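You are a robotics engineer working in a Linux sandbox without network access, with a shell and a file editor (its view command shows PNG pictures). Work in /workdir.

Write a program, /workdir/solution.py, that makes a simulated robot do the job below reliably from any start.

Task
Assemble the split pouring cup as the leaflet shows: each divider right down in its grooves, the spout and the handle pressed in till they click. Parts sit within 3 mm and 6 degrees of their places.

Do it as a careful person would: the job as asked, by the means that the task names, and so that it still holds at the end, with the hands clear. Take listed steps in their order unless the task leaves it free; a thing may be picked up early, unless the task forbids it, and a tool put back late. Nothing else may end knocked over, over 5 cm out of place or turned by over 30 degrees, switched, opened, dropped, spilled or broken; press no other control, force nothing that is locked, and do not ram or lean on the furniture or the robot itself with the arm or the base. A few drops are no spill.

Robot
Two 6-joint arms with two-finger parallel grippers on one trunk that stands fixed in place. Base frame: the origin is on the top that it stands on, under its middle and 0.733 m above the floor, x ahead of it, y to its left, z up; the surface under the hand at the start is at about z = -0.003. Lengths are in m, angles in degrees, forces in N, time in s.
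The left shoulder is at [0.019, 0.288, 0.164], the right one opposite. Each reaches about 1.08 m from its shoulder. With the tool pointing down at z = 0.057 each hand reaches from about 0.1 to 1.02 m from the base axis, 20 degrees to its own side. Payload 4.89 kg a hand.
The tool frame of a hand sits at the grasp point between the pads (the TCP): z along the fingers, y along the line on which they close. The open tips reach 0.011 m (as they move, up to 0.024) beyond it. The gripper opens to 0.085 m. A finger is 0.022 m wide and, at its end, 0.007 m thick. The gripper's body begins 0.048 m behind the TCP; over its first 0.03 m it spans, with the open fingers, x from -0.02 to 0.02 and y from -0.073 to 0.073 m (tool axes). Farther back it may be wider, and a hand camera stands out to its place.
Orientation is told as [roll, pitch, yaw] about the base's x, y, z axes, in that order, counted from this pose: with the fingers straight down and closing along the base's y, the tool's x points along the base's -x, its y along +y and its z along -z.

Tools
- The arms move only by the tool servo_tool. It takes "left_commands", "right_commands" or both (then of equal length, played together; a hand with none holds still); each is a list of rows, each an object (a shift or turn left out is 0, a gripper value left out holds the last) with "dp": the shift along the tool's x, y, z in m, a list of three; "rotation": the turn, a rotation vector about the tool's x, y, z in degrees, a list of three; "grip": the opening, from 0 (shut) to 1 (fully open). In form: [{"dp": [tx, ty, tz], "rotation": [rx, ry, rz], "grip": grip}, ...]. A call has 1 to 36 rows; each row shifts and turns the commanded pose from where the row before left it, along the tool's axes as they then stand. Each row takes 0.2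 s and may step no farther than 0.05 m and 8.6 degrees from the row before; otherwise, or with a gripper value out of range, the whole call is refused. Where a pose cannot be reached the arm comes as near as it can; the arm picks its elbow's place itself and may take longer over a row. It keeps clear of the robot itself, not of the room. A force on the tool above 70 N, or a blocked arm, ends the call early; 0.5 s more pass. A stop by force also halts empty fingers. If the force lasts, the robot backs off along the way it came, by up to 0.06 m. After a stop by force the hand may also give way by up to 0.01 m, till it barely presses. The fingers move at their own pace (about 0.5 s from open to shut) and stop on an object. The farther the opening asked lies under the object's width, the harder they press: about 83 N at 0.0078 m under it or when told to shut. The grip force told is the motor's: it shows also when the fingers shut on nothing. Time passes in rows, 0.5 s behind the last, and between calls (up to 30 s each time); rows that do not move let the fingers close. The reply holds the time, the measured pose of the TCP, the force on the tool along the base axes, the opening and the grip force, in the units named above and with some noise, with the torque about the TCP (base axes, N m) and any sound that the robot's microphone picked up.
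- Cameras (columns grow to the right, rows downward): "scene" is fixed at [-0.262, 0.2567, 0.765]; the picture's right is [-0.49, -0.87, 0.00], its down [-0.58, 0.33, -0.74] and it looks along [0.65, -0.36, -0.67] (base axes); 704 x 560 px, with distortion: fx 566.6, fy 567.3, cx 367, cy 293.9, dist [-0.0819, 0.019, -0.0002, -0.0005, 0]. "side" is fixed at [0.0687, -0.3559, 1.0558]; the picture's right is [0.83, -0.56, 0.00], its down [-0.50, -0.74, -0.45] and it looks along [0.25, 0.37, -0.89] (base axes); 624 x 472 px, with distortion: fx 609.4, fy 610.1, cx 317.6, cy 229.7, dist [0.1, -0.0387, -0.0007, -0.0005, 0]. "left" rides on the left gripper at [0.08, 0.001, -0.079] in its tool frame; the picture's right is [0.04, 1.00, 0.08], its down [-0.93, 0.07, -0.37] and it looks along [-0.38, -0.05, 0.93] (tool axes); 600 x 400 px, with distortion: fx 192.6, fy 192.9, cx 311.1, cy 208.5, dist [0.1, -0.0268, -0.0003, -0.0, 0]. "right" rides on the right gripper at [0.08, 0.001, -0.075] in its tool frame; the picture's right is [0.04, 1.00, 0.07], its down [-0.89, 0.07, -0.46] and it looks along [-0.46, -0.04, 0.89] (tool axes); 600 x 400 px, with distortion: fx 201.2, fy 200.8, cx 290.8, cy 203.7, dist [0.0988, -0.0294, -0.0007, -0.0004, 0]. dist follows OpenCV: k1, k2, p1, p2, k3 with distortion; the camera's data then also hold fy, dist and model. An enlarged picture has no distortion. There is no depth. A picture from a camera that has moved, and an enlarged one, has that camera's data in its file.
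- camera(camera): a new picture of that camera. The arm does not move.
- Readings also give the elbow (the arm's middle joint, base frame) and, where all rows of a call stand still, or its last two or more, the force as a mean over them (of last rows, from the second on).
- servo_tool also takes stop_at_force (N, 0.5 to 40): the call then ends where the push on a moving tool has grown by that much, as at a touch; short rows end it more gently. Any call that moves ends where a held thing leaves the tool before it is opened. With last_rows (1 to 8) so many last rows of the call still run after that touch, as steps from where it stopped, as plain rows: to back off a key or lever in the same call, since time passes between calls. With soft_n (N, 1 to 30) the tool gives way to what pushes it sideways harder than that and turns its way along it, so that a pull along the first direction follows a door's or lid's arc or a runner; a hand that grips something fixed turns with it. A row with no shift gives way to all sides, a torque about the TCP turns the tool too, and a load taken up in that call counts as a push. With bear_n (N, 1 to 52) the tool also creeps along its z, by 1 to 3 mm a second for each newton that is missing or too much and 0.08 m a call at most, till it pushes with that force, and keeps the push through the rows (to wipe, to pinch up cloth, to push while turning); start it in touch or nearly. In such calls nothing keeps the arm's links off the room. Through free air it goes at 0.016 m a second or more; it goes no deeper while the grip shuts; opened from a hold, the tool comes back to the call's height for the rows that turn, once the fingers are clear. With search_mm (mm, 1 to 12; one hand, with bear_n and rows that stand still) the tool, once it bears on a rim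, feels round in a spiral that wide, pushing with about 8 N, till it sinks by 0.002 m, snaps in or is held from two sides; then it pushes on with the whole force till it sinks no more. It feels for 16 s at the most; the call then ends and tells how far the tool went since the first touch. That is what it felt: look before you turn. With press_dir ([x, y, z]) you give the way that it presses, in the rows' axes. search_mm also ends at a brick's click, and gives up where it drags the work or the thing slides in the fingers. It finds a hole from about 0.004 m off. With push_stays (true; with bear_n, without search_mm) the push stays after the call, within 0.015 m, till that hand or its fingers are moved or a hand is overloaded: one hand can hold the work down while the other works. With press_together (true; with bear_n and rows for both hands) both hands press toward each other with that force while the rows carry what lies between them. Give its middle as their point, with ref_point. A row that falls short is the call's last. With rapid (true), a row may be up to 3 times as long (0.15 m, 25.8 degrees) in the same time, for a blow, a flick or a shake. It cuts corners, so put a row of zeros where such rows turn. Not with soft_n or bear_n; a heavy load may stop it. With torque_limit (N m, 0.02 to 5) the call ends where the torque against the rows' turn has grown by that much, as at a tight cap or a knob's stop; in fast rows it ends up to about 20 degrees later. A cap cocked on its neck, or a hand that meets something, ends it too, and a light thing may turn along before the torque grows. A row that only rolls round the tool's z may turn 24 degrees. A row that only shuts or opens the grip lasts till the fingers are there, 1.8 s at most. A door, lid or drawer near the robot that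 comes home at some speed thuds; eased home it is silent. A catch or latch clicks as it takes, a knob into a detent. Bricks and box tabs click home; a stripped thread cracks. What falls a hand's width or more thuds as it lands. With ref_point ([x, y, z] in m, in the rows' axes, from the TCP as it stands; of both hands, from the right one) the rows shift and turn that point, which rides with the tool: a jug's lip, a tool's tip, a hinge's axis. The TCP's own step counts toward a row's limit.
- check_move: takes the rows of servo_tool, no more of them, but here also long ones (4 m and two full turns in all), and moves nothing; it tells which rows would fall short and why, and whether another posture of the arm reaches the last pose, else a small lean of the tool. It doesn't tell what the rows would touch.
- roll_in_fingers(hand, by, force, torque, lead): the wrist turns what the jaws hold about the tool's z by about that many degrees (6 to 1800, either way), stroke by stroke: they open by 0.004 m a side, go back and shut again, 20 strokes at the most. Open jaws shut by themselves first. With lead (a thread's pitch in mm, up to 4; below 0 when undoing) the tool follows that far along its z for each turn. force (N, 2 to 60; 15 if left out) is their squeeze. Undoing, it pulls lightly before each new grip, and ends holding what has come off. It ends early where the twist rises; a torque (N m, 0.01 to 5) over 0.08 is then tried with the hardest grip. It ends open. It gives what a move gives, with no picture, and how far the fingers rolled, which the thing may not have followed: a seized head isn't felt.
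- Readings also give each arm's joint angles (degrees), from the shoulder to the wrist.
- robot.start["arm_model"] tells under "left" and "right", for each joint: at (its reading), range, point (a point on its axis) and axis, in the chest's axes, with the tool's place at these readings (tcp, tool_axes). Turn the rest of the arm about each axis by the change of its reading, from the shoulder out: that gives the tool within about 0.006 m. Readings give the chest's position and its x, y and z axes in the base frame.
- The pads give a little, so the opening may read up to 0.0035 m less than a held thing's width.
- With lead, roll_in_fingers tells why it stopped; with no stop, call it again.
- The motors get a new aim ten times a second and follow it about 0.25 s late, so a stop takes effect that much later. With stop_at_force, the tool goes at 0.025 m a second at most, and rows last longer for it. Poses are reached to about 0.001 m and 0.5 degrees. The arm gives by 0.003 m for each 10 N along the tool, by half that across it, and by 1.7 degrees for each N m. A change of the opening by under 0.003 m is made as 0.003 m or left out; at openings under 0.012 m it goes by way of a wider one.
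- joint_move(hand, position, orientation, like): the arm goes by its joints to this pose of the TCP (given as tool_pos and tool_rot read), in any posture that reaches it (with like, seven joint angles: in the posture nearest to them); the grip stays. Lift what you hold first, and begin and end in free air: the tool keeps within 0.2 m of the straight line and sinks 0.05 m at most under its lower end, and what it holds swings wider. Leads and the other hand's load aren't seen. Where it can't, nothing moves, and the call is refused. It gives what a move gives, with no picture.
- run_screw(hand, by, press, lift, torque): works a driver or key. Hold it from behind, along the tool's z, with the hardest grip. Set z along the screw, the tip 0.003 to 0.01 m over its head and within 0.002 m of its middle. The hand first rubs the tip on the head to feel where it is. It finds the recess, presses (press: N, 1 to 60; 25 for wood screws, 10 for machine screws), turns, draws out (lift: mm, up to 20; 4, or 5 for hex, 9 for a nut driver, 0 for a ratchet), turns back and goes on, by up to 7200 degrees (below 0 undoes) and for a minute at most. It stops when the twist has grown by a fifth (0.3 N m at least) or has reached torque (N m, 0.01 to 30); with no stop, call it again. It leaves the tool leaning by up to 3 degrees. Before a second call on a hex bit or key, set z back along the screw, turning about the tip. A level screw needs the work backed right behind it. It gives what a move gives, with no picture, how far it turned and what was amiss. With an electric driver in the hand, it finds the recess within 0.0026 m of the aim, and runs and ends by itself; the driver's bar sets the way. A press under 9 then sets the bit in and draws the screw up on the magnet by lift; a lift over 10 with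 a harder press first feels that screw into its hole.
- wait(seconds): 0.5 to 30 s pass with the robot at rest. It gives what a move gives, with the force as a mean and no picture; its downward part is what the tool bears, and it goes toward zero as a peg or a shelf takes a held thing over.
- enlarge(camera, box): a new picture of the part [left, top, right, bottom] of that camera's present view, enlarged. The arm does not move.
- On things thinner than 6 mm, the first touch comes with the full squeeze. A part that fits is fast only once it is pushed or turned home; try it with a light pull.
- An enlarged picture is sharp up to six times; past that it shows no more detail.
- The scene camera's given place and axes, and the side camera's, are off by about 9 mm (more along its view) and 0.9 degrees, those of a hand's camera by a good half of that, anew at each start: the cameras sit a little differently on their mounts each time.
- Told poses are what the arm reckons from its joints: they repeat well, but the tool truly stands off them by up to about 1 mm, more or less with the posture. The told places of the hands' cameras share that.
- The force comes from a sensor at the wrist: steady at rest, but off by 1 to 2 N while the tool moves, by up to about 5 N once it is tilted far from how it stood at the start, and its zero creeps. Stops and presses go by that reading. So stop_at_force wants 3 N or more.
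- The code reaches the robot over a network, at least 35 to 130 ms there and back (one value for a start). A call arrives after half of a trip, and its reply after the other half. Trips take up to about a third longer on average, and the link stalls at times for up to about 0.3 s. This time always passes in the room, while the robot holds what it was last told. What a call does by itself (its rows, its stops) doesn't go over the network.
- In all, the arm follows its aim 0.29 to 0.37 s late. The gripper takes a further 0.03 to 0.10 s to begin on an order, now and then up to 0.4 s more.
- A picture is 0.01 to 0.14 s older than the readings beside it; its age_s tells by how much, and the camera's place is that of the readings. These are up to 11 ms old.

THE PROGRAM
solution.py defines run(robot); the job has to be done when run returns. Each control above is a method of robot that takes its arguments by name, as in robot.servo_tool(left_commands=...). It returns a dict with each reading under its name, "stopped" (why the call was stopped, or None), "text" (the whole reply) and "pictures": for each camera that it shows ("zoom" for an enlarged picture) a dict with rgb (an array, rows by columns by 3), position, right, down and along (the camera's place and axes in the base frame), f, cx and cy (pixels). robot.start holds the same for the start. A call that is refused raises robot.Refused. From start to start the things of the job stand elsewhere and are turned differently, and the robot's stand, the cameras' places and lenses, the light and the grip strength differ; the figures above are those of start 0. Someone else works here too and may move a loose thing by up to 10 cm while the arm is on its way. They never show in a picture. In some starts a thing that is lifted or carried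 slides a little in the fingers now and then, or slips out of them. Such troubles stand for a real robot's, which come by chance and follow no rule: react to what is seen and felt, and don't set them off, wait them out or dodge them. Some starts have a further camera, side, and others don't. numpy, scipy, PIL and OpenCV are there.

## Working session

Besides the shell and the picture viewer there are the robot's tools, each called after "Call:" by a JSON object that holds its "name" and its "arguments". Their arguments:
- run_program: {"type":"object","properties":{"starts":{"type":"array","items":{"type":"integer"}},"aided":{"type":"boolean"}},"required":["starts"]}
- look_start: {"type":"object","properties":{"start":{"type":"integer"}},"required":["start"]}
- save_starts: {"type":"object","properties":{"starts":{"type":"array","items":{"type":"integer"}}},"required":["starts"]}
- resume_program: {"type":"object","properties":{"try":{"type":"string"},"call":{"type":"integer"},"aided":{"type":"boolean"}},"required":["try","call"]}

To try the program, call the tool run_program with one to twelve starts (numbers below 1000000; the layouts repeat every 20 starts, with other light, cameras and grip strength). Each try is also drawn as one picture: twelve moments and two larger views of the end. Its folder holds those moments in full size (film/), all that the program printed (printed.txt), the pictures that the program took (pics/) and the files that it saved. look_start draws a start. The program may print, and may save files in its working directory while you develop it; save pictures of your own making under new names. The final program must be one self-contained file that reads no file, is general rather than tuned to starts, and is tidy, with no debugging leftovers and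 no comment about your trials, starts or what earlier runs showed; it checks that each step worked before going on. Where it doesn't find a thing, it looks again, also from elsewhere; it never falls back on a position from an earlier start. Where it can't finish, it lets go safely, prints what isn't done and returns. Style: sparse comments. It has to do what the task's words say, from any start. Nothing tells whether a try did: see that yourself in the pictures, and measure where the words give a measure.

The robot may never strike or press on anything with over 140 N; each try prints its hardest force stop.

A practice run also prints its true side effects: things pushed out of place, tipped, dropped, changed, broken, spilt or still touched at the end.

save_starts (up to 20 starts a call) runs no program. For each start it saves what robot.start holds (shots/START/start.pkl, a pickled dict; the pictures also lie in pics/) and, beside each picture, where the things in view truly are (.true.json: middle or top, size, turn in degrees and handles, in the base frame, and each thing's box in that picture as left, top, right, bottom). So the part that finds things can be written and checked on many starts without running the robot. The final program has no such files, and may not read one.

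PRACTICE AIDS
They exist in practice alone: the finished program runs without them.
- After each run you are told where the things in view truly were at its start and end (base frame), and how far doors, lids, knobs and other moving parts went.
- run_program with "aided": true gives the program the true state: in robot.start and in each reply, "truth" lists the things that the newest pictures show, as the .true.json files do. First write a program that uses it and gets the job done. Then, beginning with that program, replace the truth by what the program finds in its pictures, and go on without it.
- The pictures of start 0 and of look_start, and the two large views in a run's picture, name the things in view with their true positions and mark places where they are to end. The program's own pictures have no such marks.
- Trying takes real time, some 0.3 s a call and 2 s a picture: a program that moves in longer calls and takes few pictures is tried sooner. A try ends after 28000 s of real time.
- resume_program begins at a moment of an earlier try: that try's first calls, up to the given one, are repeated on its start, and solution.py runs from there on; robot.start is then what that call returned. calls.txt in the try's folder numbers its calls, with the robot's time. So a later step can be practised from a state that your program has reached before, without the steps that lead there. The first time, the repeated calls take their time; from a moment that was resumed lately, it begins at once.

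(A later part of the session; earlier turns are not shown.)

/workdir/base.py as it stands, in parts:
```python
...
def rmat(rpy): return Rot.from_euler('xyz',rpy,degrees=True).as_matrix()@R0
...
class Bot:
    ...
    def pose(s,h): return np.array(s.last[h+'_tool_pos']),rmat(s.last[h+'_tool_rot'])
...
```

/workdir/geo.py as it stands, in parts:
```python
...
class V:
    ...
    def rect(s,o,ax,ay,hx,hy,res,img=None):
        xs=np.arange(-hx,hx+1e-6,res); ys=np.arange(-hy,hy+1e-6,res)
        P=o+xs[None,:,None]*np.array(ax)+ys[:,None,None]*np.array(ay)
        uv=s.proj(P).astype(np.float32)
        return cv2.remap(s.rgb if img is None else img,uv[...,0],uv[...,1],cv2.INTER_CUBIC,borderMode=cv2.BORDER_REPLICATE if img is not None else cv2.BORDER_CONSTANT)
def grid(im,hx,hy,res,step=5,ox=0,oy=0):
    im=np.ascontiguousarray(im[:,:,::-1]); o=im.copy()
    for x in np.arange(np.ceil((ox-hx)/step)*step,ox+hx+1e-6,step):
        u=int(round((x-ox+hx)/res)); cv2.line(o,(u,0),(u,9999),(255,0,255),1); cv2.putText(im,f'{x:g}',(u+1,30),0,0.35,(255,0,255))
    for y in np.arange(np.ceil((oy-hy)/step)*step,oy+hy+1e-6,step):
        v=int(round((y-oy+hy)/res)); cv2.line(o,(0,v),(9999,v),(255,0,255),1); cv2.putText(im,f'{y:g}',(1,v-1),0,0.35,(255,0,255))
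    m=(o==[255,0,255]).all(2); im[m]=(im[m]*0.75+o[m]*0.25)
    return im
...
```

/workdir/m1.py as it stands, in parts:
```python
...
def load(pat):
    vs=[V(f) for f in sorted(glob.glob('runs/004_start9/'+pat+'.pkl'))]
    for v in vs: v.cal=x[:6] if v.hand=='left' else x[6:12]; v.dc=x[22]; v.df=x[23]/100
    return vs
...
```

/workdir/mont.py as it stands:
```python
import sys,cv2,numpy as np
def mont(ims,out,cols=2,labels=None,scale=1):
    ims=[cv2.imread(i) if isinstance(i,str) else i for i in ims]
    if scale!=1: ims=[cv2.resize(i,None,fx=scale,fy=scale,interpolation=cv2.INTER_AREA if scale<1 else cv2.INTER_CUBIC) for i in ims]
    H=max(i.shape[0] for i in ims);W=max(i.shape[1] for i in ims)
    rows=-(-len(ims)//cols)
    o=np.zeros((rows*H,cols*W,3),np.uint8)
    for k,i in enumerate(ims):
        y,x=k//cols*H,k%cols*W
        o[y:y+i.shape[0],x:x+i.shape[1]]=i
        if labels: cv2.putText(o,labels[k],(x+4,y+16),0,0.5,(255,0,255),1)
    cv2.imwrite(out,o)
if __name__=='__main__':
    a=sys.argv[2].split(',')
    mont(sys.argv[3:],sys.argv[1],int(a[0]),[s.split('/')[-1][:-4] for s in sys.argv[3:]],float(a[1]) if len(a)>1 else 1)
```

```bash
cd /workdir; R=runs/005_start9; cut -c1-140 $R/printed.txt | grep -v -e elbow -e chest -e 'joint ang' | head -120; python3 mont.py v/a.png 3 $R/held_{wide,medium,narrow}0.png $R/own_{wide,medium,narrow}.png $R/{in_medium,in_narrow,after_narrow}.png; python3 mont.py v/b.png 4,0.8 $R/held_spout*.png $R/{pre,own,post}_spout.png $R/held_handle*.png $R/{pre,own,post}_handle.png
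```

```text
move left [0.36 0.3  0.35] err [-0.9  0.4 -0.5] [-0.1 -0.1 -0. ] F [0.0, -0.3, -0.2] None 2.2 []
move right [ 0.36 -0.3   0.35] err [-0.5 -0.5 -0.2] [ 0.1 -0.2  0. ] F [0.3, -0.1, 0.4] None 4.2 []
move right [ 0.436 -0.218  0.163] err [-0.2  0.5 -0.7] [-0.25  0.26  0.1 ] F [0.0, -0.7, 0.2] None 6.0 []
move right [ 0.436 -0.218  0.113] err [ 0.5 -0.3  0.7] [ 0.41 -0.02  0.  ] F [0.4, -0.6, 0.4] None 7.1 []
move right [ 0.436 -0.218  0.113] err [ 0.5 -0.2 -0.4] [-0.06 -0.21 -0.  ] F [0.1, -0.4, 0.6] None 8.0 []
grip 0 0.0023 83.4 [-0.2, 1.6, 0.0] None
move right [ 0.436 -0.218  0.243] err [0.4 0.9 0.8] [-0.12  0.08  0.  ] F [0.2, -0.2, -0.4] None 11.8 []
move right [0.3941 0.0066 0.2648] err [-0.1  0.3 -1.2] [-0.12  0.08  0.  ] F [-0.1, -0.6, -0.2] None 13.9 []
move left [0.3794 0.11   0.2515] err [-0.  -0.1  0.9] [0. 0. 0.] F [-4.9, 0.9, 1.0] None 17.0 []
move right [0.3941 0.0066 0.2648] err [ 0.3 -0.2 -0.1] [-0.12  0.08  0.  ] F [-0.1, -0.5, -0.7] None 17.9 []
held_wide0 [261, 155, 347, 266] (396, 600, 3) 720.4 267.3 165.2 0.02
move right [0.3941 0.0066 0.2648] err [ 0.2  0.6 -0.4] [-0.14 -0.03 -0.2 ] F [0.0, -0.3, -0.2] None 21.0 []
held_wide1 [261, 155, 347, 266] (396, 600, 3) 720.4 267.3 165.2 0.022
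move left [0.36 0.3  0.3 ] err [0.5 0.5 0.2] [ 0.  -0.3  0. ] F [-0.5, 0.0, -0.1] None 25.3 []
move right [0.3941 0.0066 0.1898] err [-0.2  0.   0.6] [ 0.23 -0.16  0.1 ] F [0.0, -0.3, 0.4] None 27.2 []
move right [0.3941 0.0066 0.1898] err [-0.3  0.   0.7] [ 0.23 -0.16 -0.  ] F [0.2, -0.4, 0.2] None 28.1 []
own_wide [224, 130, 379, 287] (396, 600, 3) 408.2 311.3 159.1 0.017
move right [0.3941 0.0066 0.1828] err [-0.1 -0.1 -0.9] [-0.35  0.24 -0.  ] F [0.1, 0.0, 0.4] None 29.3 []
[0.0, -0.01, 0.01]
move right [0.3941 0.0066 0.1798] err [ 0.7  0.1 -0.2] [ 0.21 -0.06 -0.  ] F [-0.3, -0.2, 0.4] None 30.2 []
[0.02, 0.04, 0.02]
move right [0.3941 0.0066 0.1748] err [-0.3  0.   0.8] [-0.28 -0.15  0.  ] F [0.4, -0.3, 0.4] None 31.3 []
[0.05, 0.01, 0.02]
move right [0.3941 0.0066 0.1648] err [-0.3  0.  -0.7] [ 0.31 -0.04 -0.  ] F [-0.1, -0.3, 0.8] None 32.6 []
[0.04, -0.01, 0.01]
move right [0.3941 0.0066 0.1448] err [ 0.9  0.  -0.1] [-0.39  0.44 -0.  ] F [-0.1, -0.1, 0.6] None 34.3 []
[0.01, 0.0, 0.02]
move right [0.3941 0.0066 0.1248] err [-0.2  0.1  0. ] [ 0.2   0.04 -0.  ] F [-0.3, -0.1, 0.7] None 36.0 []
[0.01, -0.05, 0.01]
move right [0.3941 0.0066 0.1048] err [-0.2  0.  11.3] [ 0.2   0.04 -0.  ] F [-0.3, -0.4, 1.2] stopped in row 8 (right hand): the force on t
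time_s: 38.3
left_tool_pos: [0.3603, 0.3003, 0.3005]
left_tool_rot: [0.1, -0.2, -0.1]
left_force: [-0.1, 0.2, -0.1]
left_wrist_torque: [-0.02, -0.01, 0.01]
left_gripper_width: 0.0851
left_grasp_force: 0.1
right_tool_pos: [0.3939, 0.0066, 0.1161]
right_tool_rot: [0.0, -0.2, 100.6]
right_force: [-0.3, -0.4, 1.2]
right_wrist_torque: [0.07, -0.04, 0.02]
right_gripper_width: 0.0023
right_grasp_force: 83.4
right joints allow a turn about the tool's z of: [230.0, -110.0]
stopped in row 8 (right hand): the force on the tool changed by as much as was asked; the commanded pose now lies on the row's line, as far 
in_wide [227, 144, 376, 281] (396, 600, 3) 466.5 312.9 141.8 0.038
grip 0.008 0.0079 0.0 [-0.1, -0.4, 0.9] None
move right [0.3941 0.0066 0.1848] err [-0.5  0.   0.8] [-0.12 -0.43  0.  ] F [0.1, -0.3, -0.2] None 40.8 []
after_wide [236, 114, 361, 233] (396, 600, 3) 535.9 324.8 260.5 0.042
move right [ 0.36 -0.25  0.25] err [ 0.5  0.1 -0.4] [ 0.   0.1 -0.1] F [0.2, 0.4, -0.2] None 44.2 []
move left [0.365 0.164 0.163] err [ 0.  -0.1  0.2] [ 0.18  0.13 -0.3 ] F [0.4, 0.8, 0.4] None 45.9 []
move left [0.365 0.164 0.113] err [ 0.5 -0.5 -0.6] [-0.26 -0.25  0.2 ] F [-0.1, 0.2, 0.8] None 47.0 []
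move left [0.365 0.164 0.113] err [0.  0.4 0.4] [0.04 0.31 0.2 ] F [-0.2, 0.4, 0.9] None 47.9 []
grip 0 0.0023 83.2 [-0.4, 1.1, 0.5] None
move left [0.365 0.164 0.243] err [-0.4 -0.4  0.2] [ 0.02 -0.1   0.2 ] F [0.1, 0.7, -0.1] None 51.5 []
move left [0.3941 0.0066 0.2648] err [-0.9  0.6 -0.7] [-0.08 -0.12 -0.3 ] F [0.0, 0.7, 0.2] None 53.2 []
move right [ 0.4094 -0.0919  0.254 ] err [ 0.1 -0.4 -0.7] [ 0.01 -0.06 -0.18] F [-1.1, -4.0, 3.9] None 56.7 []
move left [0.3941 0.0066 0.2648] err [-0.4  0.1  0.5] [-0.08 -0.12  0.2 ] F [-0.3, 0.2, 0.1] None 57.6 []
held_medium0 [265, 151, 333, 239] (396, 600, 3) 718.6 332.1 187.4 0.027
move left [0.3941 0.0066 0.2648] err [ 0.5 -0.5 -0.6] [-0.14 -0.03 -0.1 ] F [0.0, 0.5, -0.1] None 60.7 []
held_medium1 [265, 151, 333, 239] (396, 600, 3) 718.6 332.1 187.4 0.016
move right [ 0.36 -0.3   0.3 ] err [0.8 0.4 0.2] [-0.1 -0.1  0.1] F [-0.1, 0.5, 0.0] None 65.4 []
move left [0.4095 0.0095 0.1898] err [-0.3 -0.2  0.2] [-0.12  0.08  0.2 ] F [-0.1, -0.8, 1.1] None 67.3 []
move left [0.4095 0.0095 0.1898] err [ 0.7  0.  -0.3] [-0.25  0.26 -0.2 ] F [-0.1, -0.2, 0.1] None 68.2 []
own_medium [212, 126, 417, 329] (396, 600, 3) 399.4 262.4 147.9 0.042
move left [0.4095 0.0095 0.1828] err [-0.7  0.1 -0. ] [ 0.43 -0.12 -0.2 ] F [0.6, 0.5, 1.0] None 69.5 []
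[-0.09, 0.09, 0.01]
move left [0.4095 0.0095 0.1798] err [ 0.2  0.4 -0.4] [-0.16 -0.23  0.3 ] F [0.4, 0.0, 0.2] None 70.4 []
[0.01, 0.07, 0.01]
move left [0.4095 0.0095 0.1748] err [0.5 0.4 0.5] [-0.25  0.26 -0.2 ] F [0.1, -0.3, 0.1] None 71.5 []
[0.05, 0.02, 0.01]
move left [0.4095 0.0095 0.1648] err [-0.3 -0.7 -0.1] [ 0.33 -0.14  0.3 ] F [-0.2, -0.1, 0.8] None 72.8 []
[0.03, -0.02, 0.01]
move left [0.4095 0.0095 0.1448] err [-0.5  0.1 -0.2] [-0.06 -0.21 -0.2 ] F [0.1, 0.1, 0.1] None 74.5 []
[0.0, 0.02, 0.01]
move left [0.4095 0.0095 0.1248] err [ 0.5  0.3 -0.2] [-0.15  0.28 -0.2 ] F [-0.5, 0.7, 0.5] None 76.2 []
[-0.09, -0.06, 0.01]
move left [0.4095 0.0095 0.1048] err [0.6 0.  8.7] [0.04 0.31 0.3 ] F [0.2, 0.4, 1.5] stopped in row 9 (left hand): the force on the tool ch
time_s: 78.7
left_tool_pos: [0.4101, 0.0095, 0.1135]
left_tool_rot: [-0.3, 0.1, -79.1]
left_force: [0.2, 0.4, 1.5]
left_wrist_torque: [-0.04, 0.01, 0.01]
left_gripper_width: 0.0023
left_grasp_force: 83.1
right_tool_pos: [0.3608, -0.2998, 0.3008]
right_tool_rot: [-0.1, -0.1, 0.2]
right_force: [-0.3, 0.3, 0.0]
right_wrist_torque: [-0.05, -0.04, 0.0]
right_gripper_width: 0.0079
right_grasp_force: 0.0
left joints allow a turn about the tool's z of: [130.0, -220.0]
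stopped in row 9 (left hand): the force on the tool changed by as much as was asked; the commanded pose now lies on the row's line, as far a
in_medium [215, 142, 413, 323] (396, 600, 3) 447.1 258.9 130.9 0.034
grip 0.008 0.0079 0.1 [1.9, 0.9, 1.2] None
move left [0.4095 0.0095 0.1848] err [-0.9  0.3  0.5] [ 0.05 -0.29 -0.1 ] F [0.0, -0.1, 0.1] None 81.2 []
after_medium [210, 108, 368, 257] (396, 600, 3) 540.2 315.0 246.7 0.048
move left [0.36 0.25 0.25] err [-0.3  0.5 -1. ] [-0.3  0.2  0.2] F [0.5, -0.3, 0.0] None 84.1 []
move right [ 0.424 -0.153  0.163] err [ 0.3  0.4 -0.4] [-0.1  -0.02 -0.3 ] F [-0.3, -0.8, 0.3] None 86.2 []
move right [ 0.424 -0.153  0.113] err [-0.7  0.1  0.1] [ 0.02 -0.1   0.2 ] F [0.2, -0.2, 0.5] None 87.2 []
move right [ 0.424 -0.153  0.113] err [0.  0.2 0.3] [ 0.02 -0.1   0.2 ] F [0.0, -0.1, 0.8] None 88.1 []
grip 0 0.0023 83.0 [-0.2, 1.4, 0.8] None
move right [ 0.424 -0.153  0.243] err [ 0.4 -0.6 -0.3] [ 0.02 -0.1   0.2 ] F [0.1, 0.0, -0.2] None 91.9 []
move right [0.3941 0.0066 0.2648] err [1.2 1.1 0. ] [-0.09  0.49 -0.3 ] F [-0.4, -0.8, 0.1] None 93.6 []
move left [0.3794 0.11   0.2515] err [-0.3  0.  -0. ] [ 0.12 -0.1  -0.44] F [-4.6, 1.1, 1.4] None 96.7 []
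move right [0.3941 0.0066 0.2648] err [ 0.3  0.  -0.6] [ 0.02 -0.1   0.2 ] F [0.1, -0.5, 0.3] None 97.8 []
held_narrow0 [261, 155, 348, 267] (396, 600, 3) 714.1 265.9 163.8 0.036
move right [0.3941 0.0066 0.2648] err [-0.7 -0.1  0.3] [ 0.14  0.03 -0.1 ] F [0.6, 0.2, -0.1] None 100.9 []
held_narrow1 [261, 155, 348, 267] (396, 600, 3) 714.1 265.9 163.8 0.031
move left [0.36 0.3  0.3 ] err [-1.3 -0.3 -0.1] [-0.1 -0.4  0.2] F [0.2, -0.1, -0.1] None 105.2 []
move right [0.425  0.0124 0.1898] err [0.4 0.1 0.7] [-0.18 -0.14  0.3 ] F [-0.2, -0.3, 0.3] None 107.1 []
move right [0.425  0.0124 0.1898] err [ 0.2  0.2 -0.3] [-0.18 -0.13 -0.3 ] F [-0.4, -0.2, 0.3] None 108.0 []
own_narrow [225, 131, 381, 288] (396, 600, 3) 408.4 307.6 156.6 0.02
move right [0.425  0.0124 0.1828] err [-0.8 -0.2  0.1] [ 0.31 -0.04  0.2 ] F [0.0, -0.4, 0.5] None 109.2 []
[0.05, 0.0, 0.01]
move right [0.425  0.0124 0.1798] err [ 0.1  0.  -0.2] [-0.27  0.36 -0.3 ] F [-0.3, 0.0, 0.3] None 110.1 []
[0.0, -0.05, 0.01]
move right [0.425  0.0124 0.1748] err [-0.2 -0.1 -0.2] [-0.18 -0.14  0.2 ] F [0.0, -0.2, 0.4] None 111.5 []
[0.04, -0.01, 0.02]
move right [0.425  0.0124 0.1648] err [0.3 0.  0.3] [ 0.33 -0.14  0.2 ] F [-0.3, -0.2, 0.7] None 112.8 []
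```

View /workdir/v/a.png

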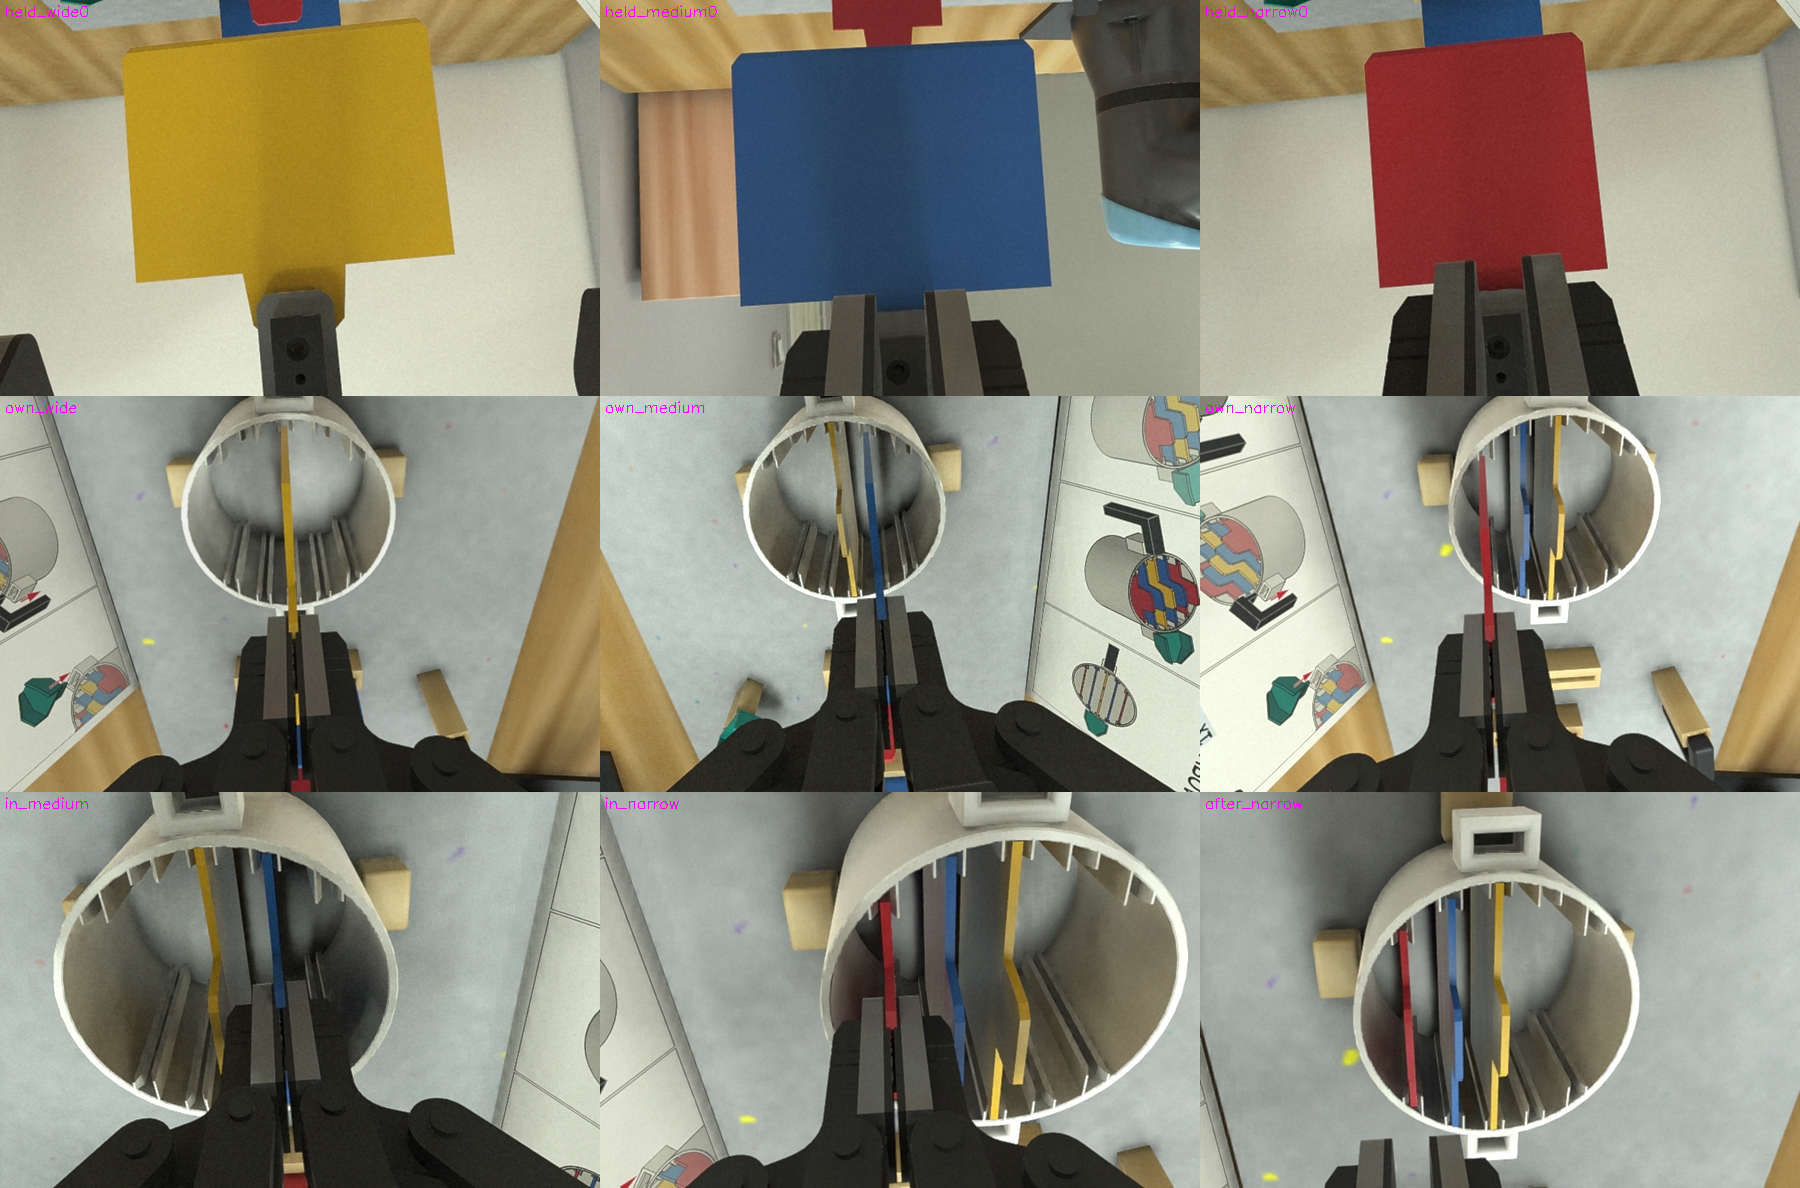

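View /workdir/v/b.png

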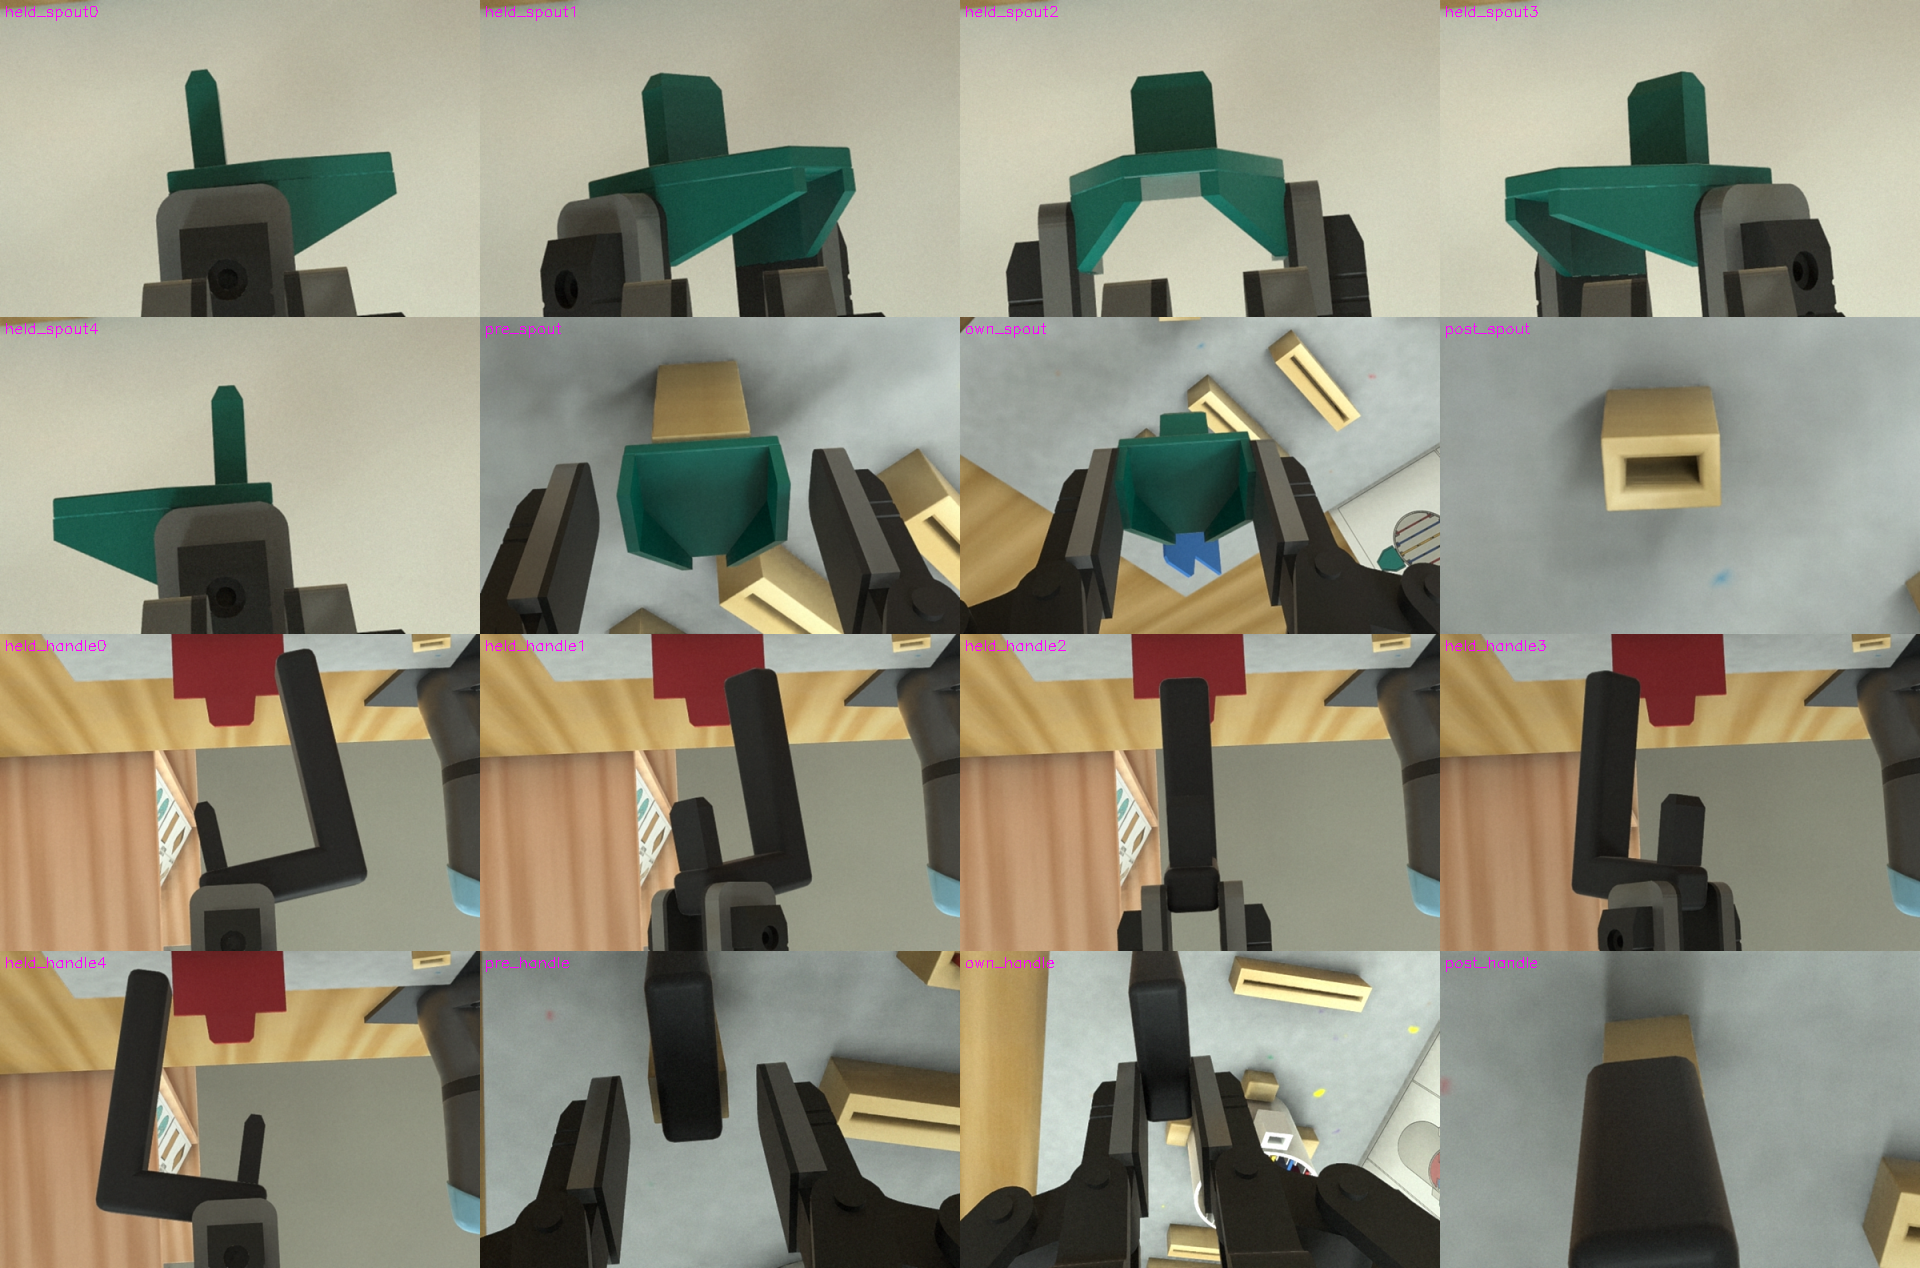

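```bash
cd /workdir && cat > m3.py <<'E'
from geo import *
x=np.load('cal9.npy')
def ld(n,run='005_start9'):
    v=V(f'runs/{run}/{n}.pkl'); v.cal=x[:6] if v.hand=='left' else x[6:12]; v.dc=x[22]; v.df=x[23]/100; return v
out=[];lab=[]
for n,ax,o,hx,hy,res in[('held_wide0',0,(0,0,55),50,50,0.16),('held_spout0',0,(-8,0,25),25,25,0.08),('held_spout2',1,(0,0,25),25,25,0.08),('held_handle0',0,(20,0,50),40,40,0.128),('held_handle4',0,(20,0,50),40,40,0.128),('held_narrow0',0,(0,0,55),50,50,0.16)]:
    v=ld(n); p,R=v.z['tool']['left' if v.hand=='right' else 'right']; p=p*1000
    out.append(grid(v.rect(p+R@o,R[:,ax],R[:,2],hx,hy,res),hx,hy,res,5 if hx<30 else 10,o[ax],o[2])); lab.append(n)
mont(out,'v/a.png',3,lab)
E
python3 m3.py; grep grip runs/005_start9/printed.txt | grep -v gripper
```

```text
grip 0 0.0023 83.4 [-0.2, 1.6, 0.0] None
grip 0.008 0.0079 0.0 [-0.1, -0.4, 0.9] None
grip 0 0.0023 83.2 [-0.4, 1.1, 0.5] None
grip 0.008 0.0079 0.1 [1.9, 0.9, 1.2] None
grip 0 0.0023 83.0 [-0.2, 1.4, 0.8] None
grip 0.008 0.0076 0.1 [2.2, -0.1, 1.5] None
grip 0 0.038 89.4 [0.0, -0.3, 0.5] None
grip 0.05 0.0505 0.0 [-0.4, -0.6, 0.4] None
grip 0 0.0152 89.6 [0.4, 0.0, 0.4] None
grip 0.05 0.0505 0.1 [-0.2, -0.1, 0.9] None
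```

View /workdir/v/a.png

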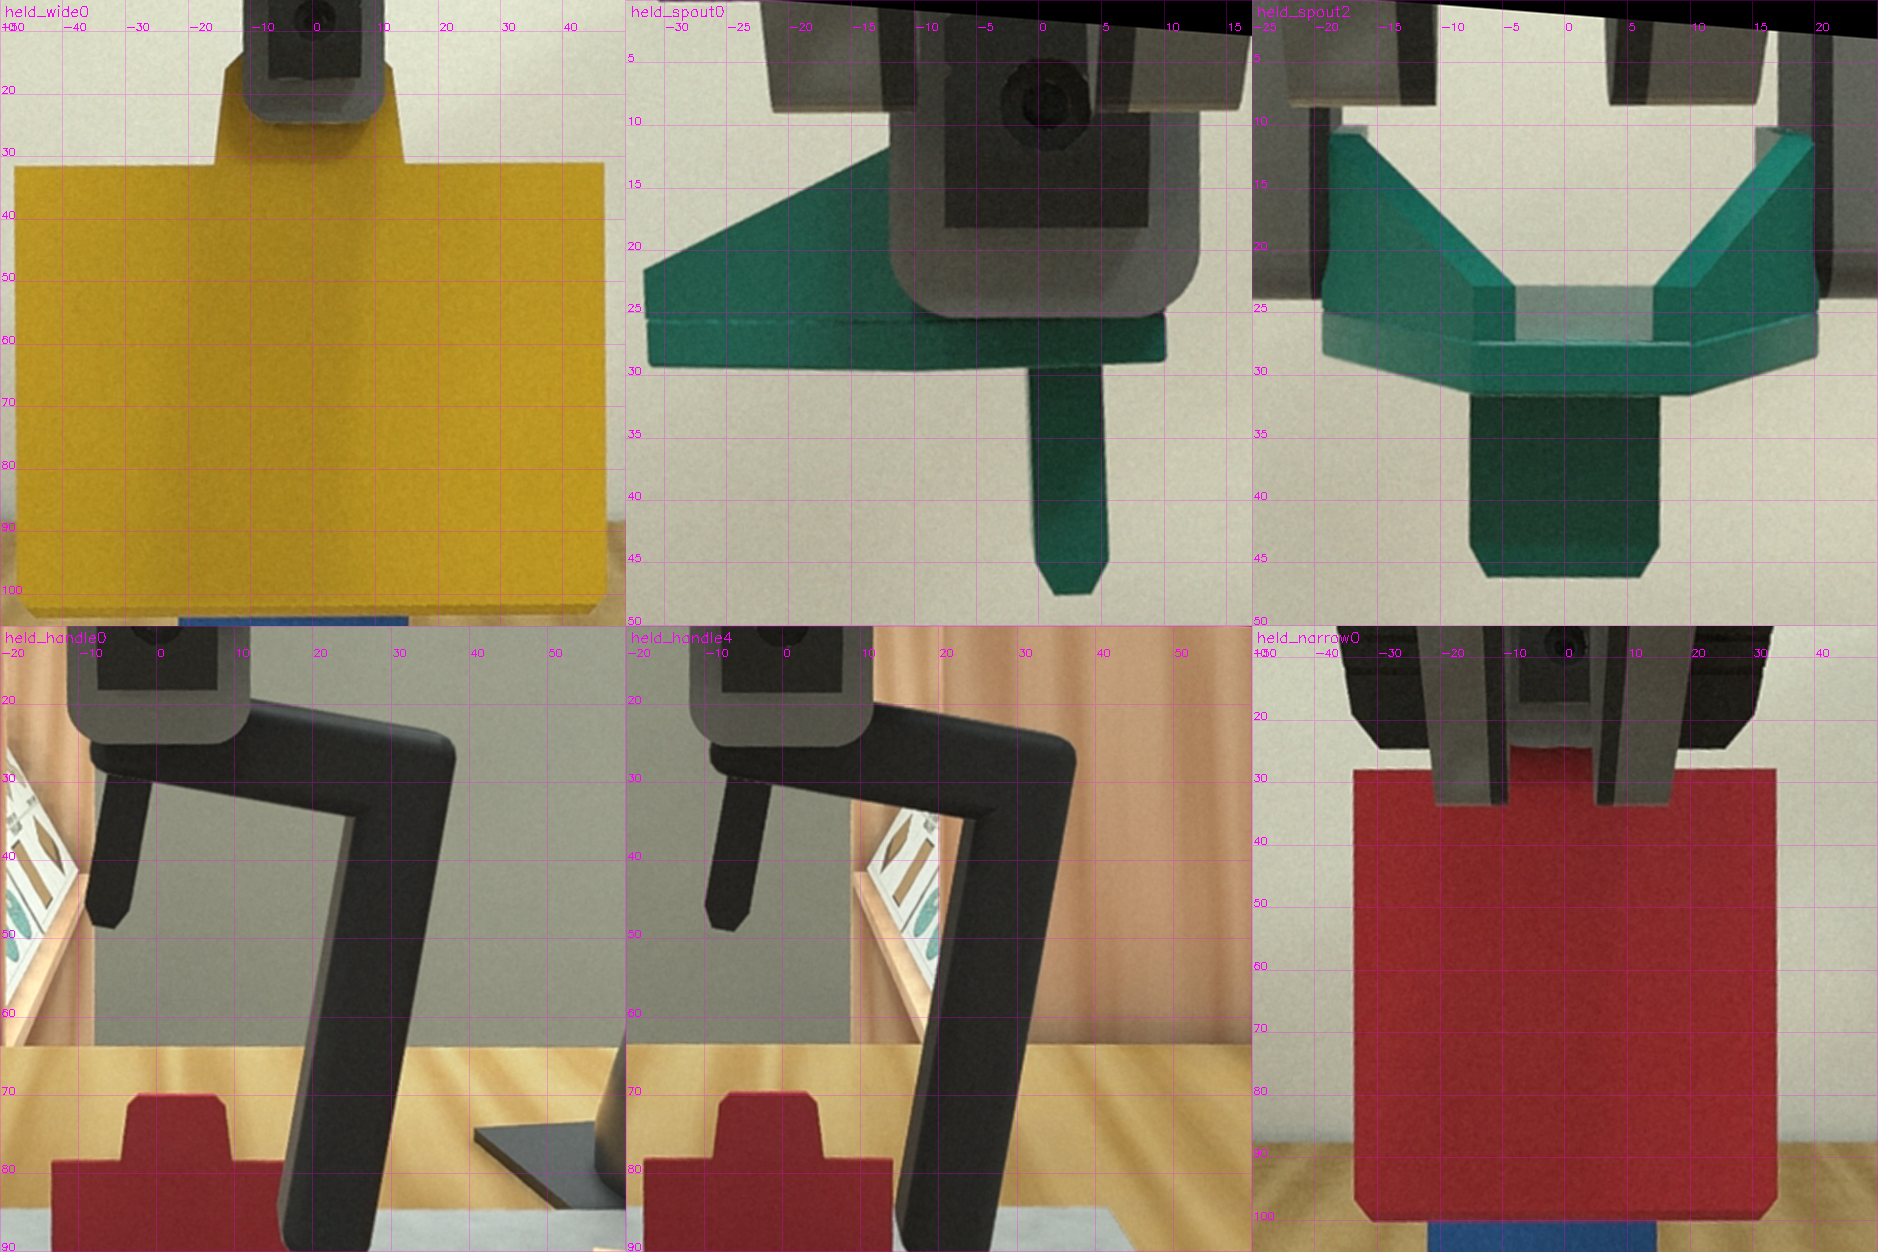

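```bash
cd /workdir && cat > ex4.py <<'E'
def run(robot):
    b=Bot(robot); h='left'
    def mv(p,R,extra=0,step=0.04,tag='',**kw):
        rows=b.rows(h,p,R,step)+[{}]*extra
        b.last=robot.servo_tool(left_commands=rows,**kw); show(tag)
    def show(tag):
        q,Q=b.pose(h);p,R=b.cmd[h]
        print(tag,np.round(p*1000,1),'err',np.round((q-p)*1000,1),np.round(Rot.from_matrix(Q@R.T).as_rotvec(degrees=True),2),b.last['time_s'])
    R=rmat([0,0,-80]); P=np.array([0.38,0.0,0.3])
    mv([0.38,0.15,0.36],rmat([0,0,0]))
    mv(P,R,tag='go'); b.last=robot.wait(seconds=0.5); show('wait'); b.last=robot.wait(seconds=2); show('wait')
    mv(P,R,tag='zero'); mv(P,R,tag='zero')
    for i in range(5): P=P+[0.0003,0,0]; mv(P,R,tag='x+')
    for i in range(5): P=P-[0.0003,0,0]; mv(P,R,tag='x-')
    for i in range(8): P=P-[0,0,0.003]; mv(P,R,tag='z-')
    for i in range(3): P=P+[0,0,0.003]; mv(P,R,tag='z+')
    for i in range(4): P=P-[0,0,0.01]; mv(P,R,tag='z-s',step=0.003,stop_at_force=8)
    rng=np.random.default_rng(0)
    for i in range(10): mv(P+rng.normal(size=3)*0.02,R,tag='rnd')
    for cam,box in(('left',[0,0,600,400]),('left',[280,180,320,220]),('scene',[0,0,640,480])):
        r=robot.enlarge(camera=cam,box=box); z=r['pictures']['zoom']; print(r['text'],z['rgb'].shape,z['f'],z['cx'],z['cy'],list(z))
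    print(robot.check_move(left_commands=[{'dp':[0,0.1,0]},{'rotation':[0,0,170]}]))
    print(robot.check_move(left_commands=[{'dp':[0,0.1,0]}]))
E
cat base.py ex4.py > solution.py; python3 - <<'E'
import pickle,numpy as np
from base import *
np.set_printoptions(precision=3,suppress=True)
for s in range(20):
    d=pickle.load(open(f'shots/{s}/start.pkl','rb')); o=[]
    for h in('left','right'):
        p=d['pictures'][h]; R=rmat(d[h+'_tool_rot'])
        o+=[p['rgb'].shape[:2],p['f'],R.T@(p['position']-d[h+'_tool_pos']),R.T@p['along']]
    print(s,*o,d['arm_model']['left']['point'][0])
E
```

```text
0 (400, 600) 192.6 [ 0.08  -0.    -0.079] [-0.375 -0.055  0.926] (400, 600) 201.2 [ 0.079  0.002 -0.075] [-0.462 -0.044  0.886] [0.06, 0.42, 0.0]
1 (400, 600) 195.2 [ 0.081  0.002 -0.079] [-0.432  0.049  0.901] (400, 600) 180.9 [ 0.082  0.007 -0.076] [-0.484  0.04   0.874] [0.06, 0.42, 0.0]
2 (400, 600) 220.8 [ 0.081 -0.002 -0.075] [-0.408 -0.014  0.913] (400, 600) 216.1 [ 0.083  0.003 -0.075] [-0.491 -0.026  0.871] [0.06, 0.42, 0.0]
3 (400, 600) 179.4 [ 0.084 -0.006 -0.076] [-0.491  0.049  0.87 ] (400, 600) 193.6 [ 0.078  0.007 -0.081] [-0.383  0.046  0.923] [0.06, 0.42, 0.0]
4 (400, 600) 200.9 [ 0.079  0.003 -0.077] [-0.419  0.019  0.908] (400, 600) 179.3 [ 0.077  0.007 -0.078] [-0.487  0.04   0.873] [0.06, 0.42, 0.0]
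5 (400, 600) 161.9 [ 0.081  0.004 -0.076] [-0.45   0.026  0.893] (400, 600) 149.4 [ 0.084  0.007 -0.08 ] [-0.467  0.024  0.884] [0.06, 0.42, 0.0]
6 (400, 600) 206.4 [ 0.081 -0.002 -0.075] [-0.469  0.017  0.883] (400, 600) 178.5 [ 0.082 -0.003 -0.078] [-0.471  0.008  0.882] [0.06, 0.42, 0.0]
7 (400, 600) 215.8 [ 0.085  0.004 -0.078] [-0.389 -0.035  0.92 ] (400, 600) 160.5 [ 0.076 -0.005 -0.07 ] [-0.365 -0.001  0.931] [0.06, 0.42, 0.0]
8 (400, 600) 186.5 [ 0.081  0.005 -0.076] [-0.351 -0.045  0.935] (400, 600) 194.2 [ 0.085 -0.004 -0.078] [-0.389 -0.032  0.921] [0.06, 0.42, 0.0]
9 (400, 600) 200.4 [ 0.078 -0.005 -0.074] [-0.459 -0.041  0.887] (400, 600) 159.5 [ 0.083 -0.003 -0.077] [-0.494  0.04   0.869] [0.06, 0.42, 0.0]
10 (400, 600) 164.7 [ 0.075 -0.005 -0.077] [-0.483  0.071  0.873] (400, 600) 163.0 [ 0.078 -0.003 -0.077] [-0.487  0.025  0.873] [0.06, 0.42, 0.0]
11 (400, 600) 149.4 [ 0.076  0.002 -0.077] [-0.354  0.009  0.935] (400, 600) 185.5 [ 0.081 -0.003 -0.078] [-0.392  0.012  0.92 ] [0.06, 0.42, 0.0]
12 (400, 600) 235.2 [ 0.076  0.001 -0.075] [-0.397  0.048  0.917] (400, 600) 175.1 [ 0.085 -0.003 -0.079] [-0.373 -0.07   0.925] [0.06, 0.42, 0.0]
13 (400, 600) 176.5 [ 0.077 -0.003 -0.076] [-0.387 -0.048  0.921] (400, 600) 185.8 [ 0.073 -0.003 -0.075] [-0.473  0.028  0.881] [0.06, 0.42, 0.0]
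14 (400, 600) 190.8 [ 0.082 -0.003 -0.078] [-0.425 -0.028  0.904] (400, 600) 178.3 [ 0.077  0.004 -0.078] [-0.418 -0.06   0.907] [0.06, 0.42, 0.0]
15 (400, 600) 193.8 [ 0.083 -0.006 -0.074] [-0.445 -0.043  0.894] (400, 600) 183.4 [ 0.083  0.005 -0.076] [-0.357 -0.04   0.933] [0.06, 0.42, 0.0]
16 (400, 600) 154.9 [ 0.078 -0.002 -0.075] [-0.369  0.07   0.927] (400, 600) 205.7 [ 0.085 -0.005 -0.078] [-0.367  0.069  0.928] [0.06, 0.42, 0.0]
17 (400, 600) 186.5 [ 0.079  0.002 -0.075] [-0.451  0.008  0.893] (400, 600) 172.3 [ 0.081 -0.003 -0.077] [-0.378  0.023  0.925] [0.06, 0.42, 0.0]
18 (400, 600) 257.3 [ 0.082 -0.005 -0.078] [-0.377 -0.022  0.926] (400, 600) 242.2 [ 0.084  0.001 -0.078] [-0.423 -0.068  0.904] [0.06, 0.42, 0.0]
19 (400, 600) 192.7 [ 0.079 -0.003 -0.079] [-0.472 -0.006  0.881] (400, 600) 194.9 [ 0.077  0.003 -0.074] [-0.501 -0.035  0.865] [0.06, 0.42, 0.0]
```

Call:
{"name": "run_program", "arguments": {"starts": [9]}}

```text
start 9: the program ran to its end; ended at 45 s after 46 calls; force stops 0; side effects: none; picture: runs/006_start9/film.png
truly, at the start (base frame, m): wide divider middle [0.436, -0.218, 0.058], turned -79.0 degrees; medium divider middle [0.365, 0.164, 0.058], turned -79.0 degrees; medium divider middle [0.449, -0.284, 0.058], turned -79.0 degrees; narrow divider middle [0.424, -0.153, 0.058], turned -79.0 degrees; narrow divider middle [0.352, 0.229, 0.058], turned -79.0 degrees; cup spout middle [0.328, -0.207, 0.046], turned -119.0 degrees; cup handle middle [0.24, 0.187, 0.05], turned -154.0 degrees; split cup leaflet middle [0.629, 0.028, 0.127], turned -80.0 degrees; split pouring cup middle [0.394, 0.007, 0.047], turned -169.0 degrees; split cup work board middle [0.366, 0.001, 0.033], turned -79.0 degrees
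truly, at the end (base frame, m): wide divider middle [0.436, -0.218, 0.058], turned -79.0 degrees; medium divider middle [0.365, 0.164, 0.058], turned -79.0 degrees; medium divider middle [0.449, -0.284, 0.058], turned -79.0 degrees; narrow divider middle [0.424, -0.153, 0.058], turned -79.0 degrees; narrow divider middle [0.352, 0.229, 0.058], turned -79.0 degrees; cup spout middle [0.328, -0.207, 0.046], turned -119.0 degrees; cup handle middle [0.24, 0.187, 0.05], turned -154.0 degrees; split pouring cup middle [0.394, 0.007, 0.047], turned -169.0 degrees; split cup work board middle [0.366, 0.001, 0.033], turned -79.0 degrees; split cup leaflet middle [0.629, 0.028, 0.127], turned -80.0 degrees
] 21.0
z- [380.   0. 291.] err [ 0.1  0.1 -0.3] [ 0.02 -0.1  -0.1 ] 21.9
z- [380.   0. 288.] err [ 0.4  0.1 -0.4] [ 0.02 -0.1  -0.1 ] 22.8
z- [380.   0. 285.] err [ 0.1  0.3 -0.6] [ 0.02 -0.1  -0.1 ] 23.7
z- [380.   0. 282.] err [-0.2  0.1 -0.6] [ 0.02 -0.1  -0.1 ] 24.6
z- [380.   0. 279.] err [ 0.2  0.1 -0.5] [ 0.02 -0.1  -0.1 ] 25.5
z- [380.   0. 276.] err [ 0.1  0.1 -0.4] [ 0.02 -0.1  -0.1 ] 26.4
z+ [380.   0. 279.] err [ 0.   0.2 -0.2] [ 0.02 -0.1  -0.1 ] 27.3
z+ [380.   0. 282.] err [-0.1  0.2  0. ] [ 0.02 -0.1  -0.1 ] 28.2
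z+ [380.   0. 285.] err [0.2 0.1 0. ] [ 0.02 -0.1  -0.1 ] 29.1
z-s [380.   0. 275.] err [-0.1  0.  -0.2] [ 0.02 -0.1  -0.1 ] 30.6
z-s [380.   0. 265.] err [ 0.1 -0.2  0. ] [ 0.02 -0.1  -0.1 ] 32.1
z-s [380.   0. 255.] err [ 0.1 -0.4 -0.3] [ 0.02 -0.1  -0.1 ] 33.6
z-s [380.   0. 245.] err [-0.1  0.  -0.1] [ 0.02 -0.1  -0.1 ] 35.2
rnd [382.5  -2.6 257.8] err [-0.2  0.  -0.2] [ 0.02 -0.1  -0.1 ] 36.1
rnd [382.1 -10.7 252.2] err [ 0.  -0.3 -0.2] [ 0.12 -0.08 -0.1 ] 37.0
rnd [406.1  18.9 230.9] err [ 0.   0.8 -0.6] [-0.1  -0.02 -0.1 ] 38.1
rnd [354.7 -12.5 245.8] err [ 0.2  0.3 -0.7] [ 0.13 -0.18 -0.  ] 39.2
rnd [333.5  -4.4 220.1] err [-0.1  0.3 -0.1] [ 0.03 -0.2  -0.1 ] 40.0
rnd [365.4 -10.9 238.7] err [ 0.1  0.7 -0.2] [ 0.   0.  -0.1] 40.9
rnd [388.2  20.9 242.4] err [ 0.5  0.  -0.3] [-0.1  -0.02 -0.1 ] 41.8
rnd [407.3 -13.3 252. ] err [-0.2  0.4 -0.2] [ 0.12 -0.08 -0.1 ] 42.9
rnd [398.1   1.9 230.1] err [-0.2  0.1 -0.2] [-0.08 -0.12 -0.1 ] 43.8
rnd [361.6  -9.2 249.4] err [-0.2  0.4 -0.1] [ 0.03 -0.2  -0.1 ] 44.9
0.97 times; it has an f, cx and cy of its own (396, 600, 3) 193.9 287.3 197.7 ['position', 'right', 'down', 'along', 'f', 'cx', 'cy', 'age_s', 'rgb']
9.92 times; it has an f, cx and cy of its own (396, 600, 3) 1987.4 249.6 210.9 ['position', 'right', 'down', 'along', 'f', 'cx', 'cy', 'age_s', 'rgb']
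1.06 times; it has an f, cx and cy of its own (563, 704, 3) 728.0 400.9 323.2 ['position', 'right', 'down', 'along', 'f', 'cx', 'cy', 'age_s', 'rgb']
{'stopped': None, 'text': 'left hand would fall short: row 2 (row 2: joint 6 at its end (1 is at the shoulder); short by 0.001 m and 42.0 degrees; another posture of the arm reaches the last pose)', 'left hand would fall short': 'row 2 (row 2: joint 6 at its end (1 is at the shoulder); short by 0.001 m and 42.0 degrees; another posture of the arm reaches the last pose)', 'pictures': {}}
{'stopped': None, 'text': 'every row is in reach', 'every row is in reach': '', 'pictures': {}}
```

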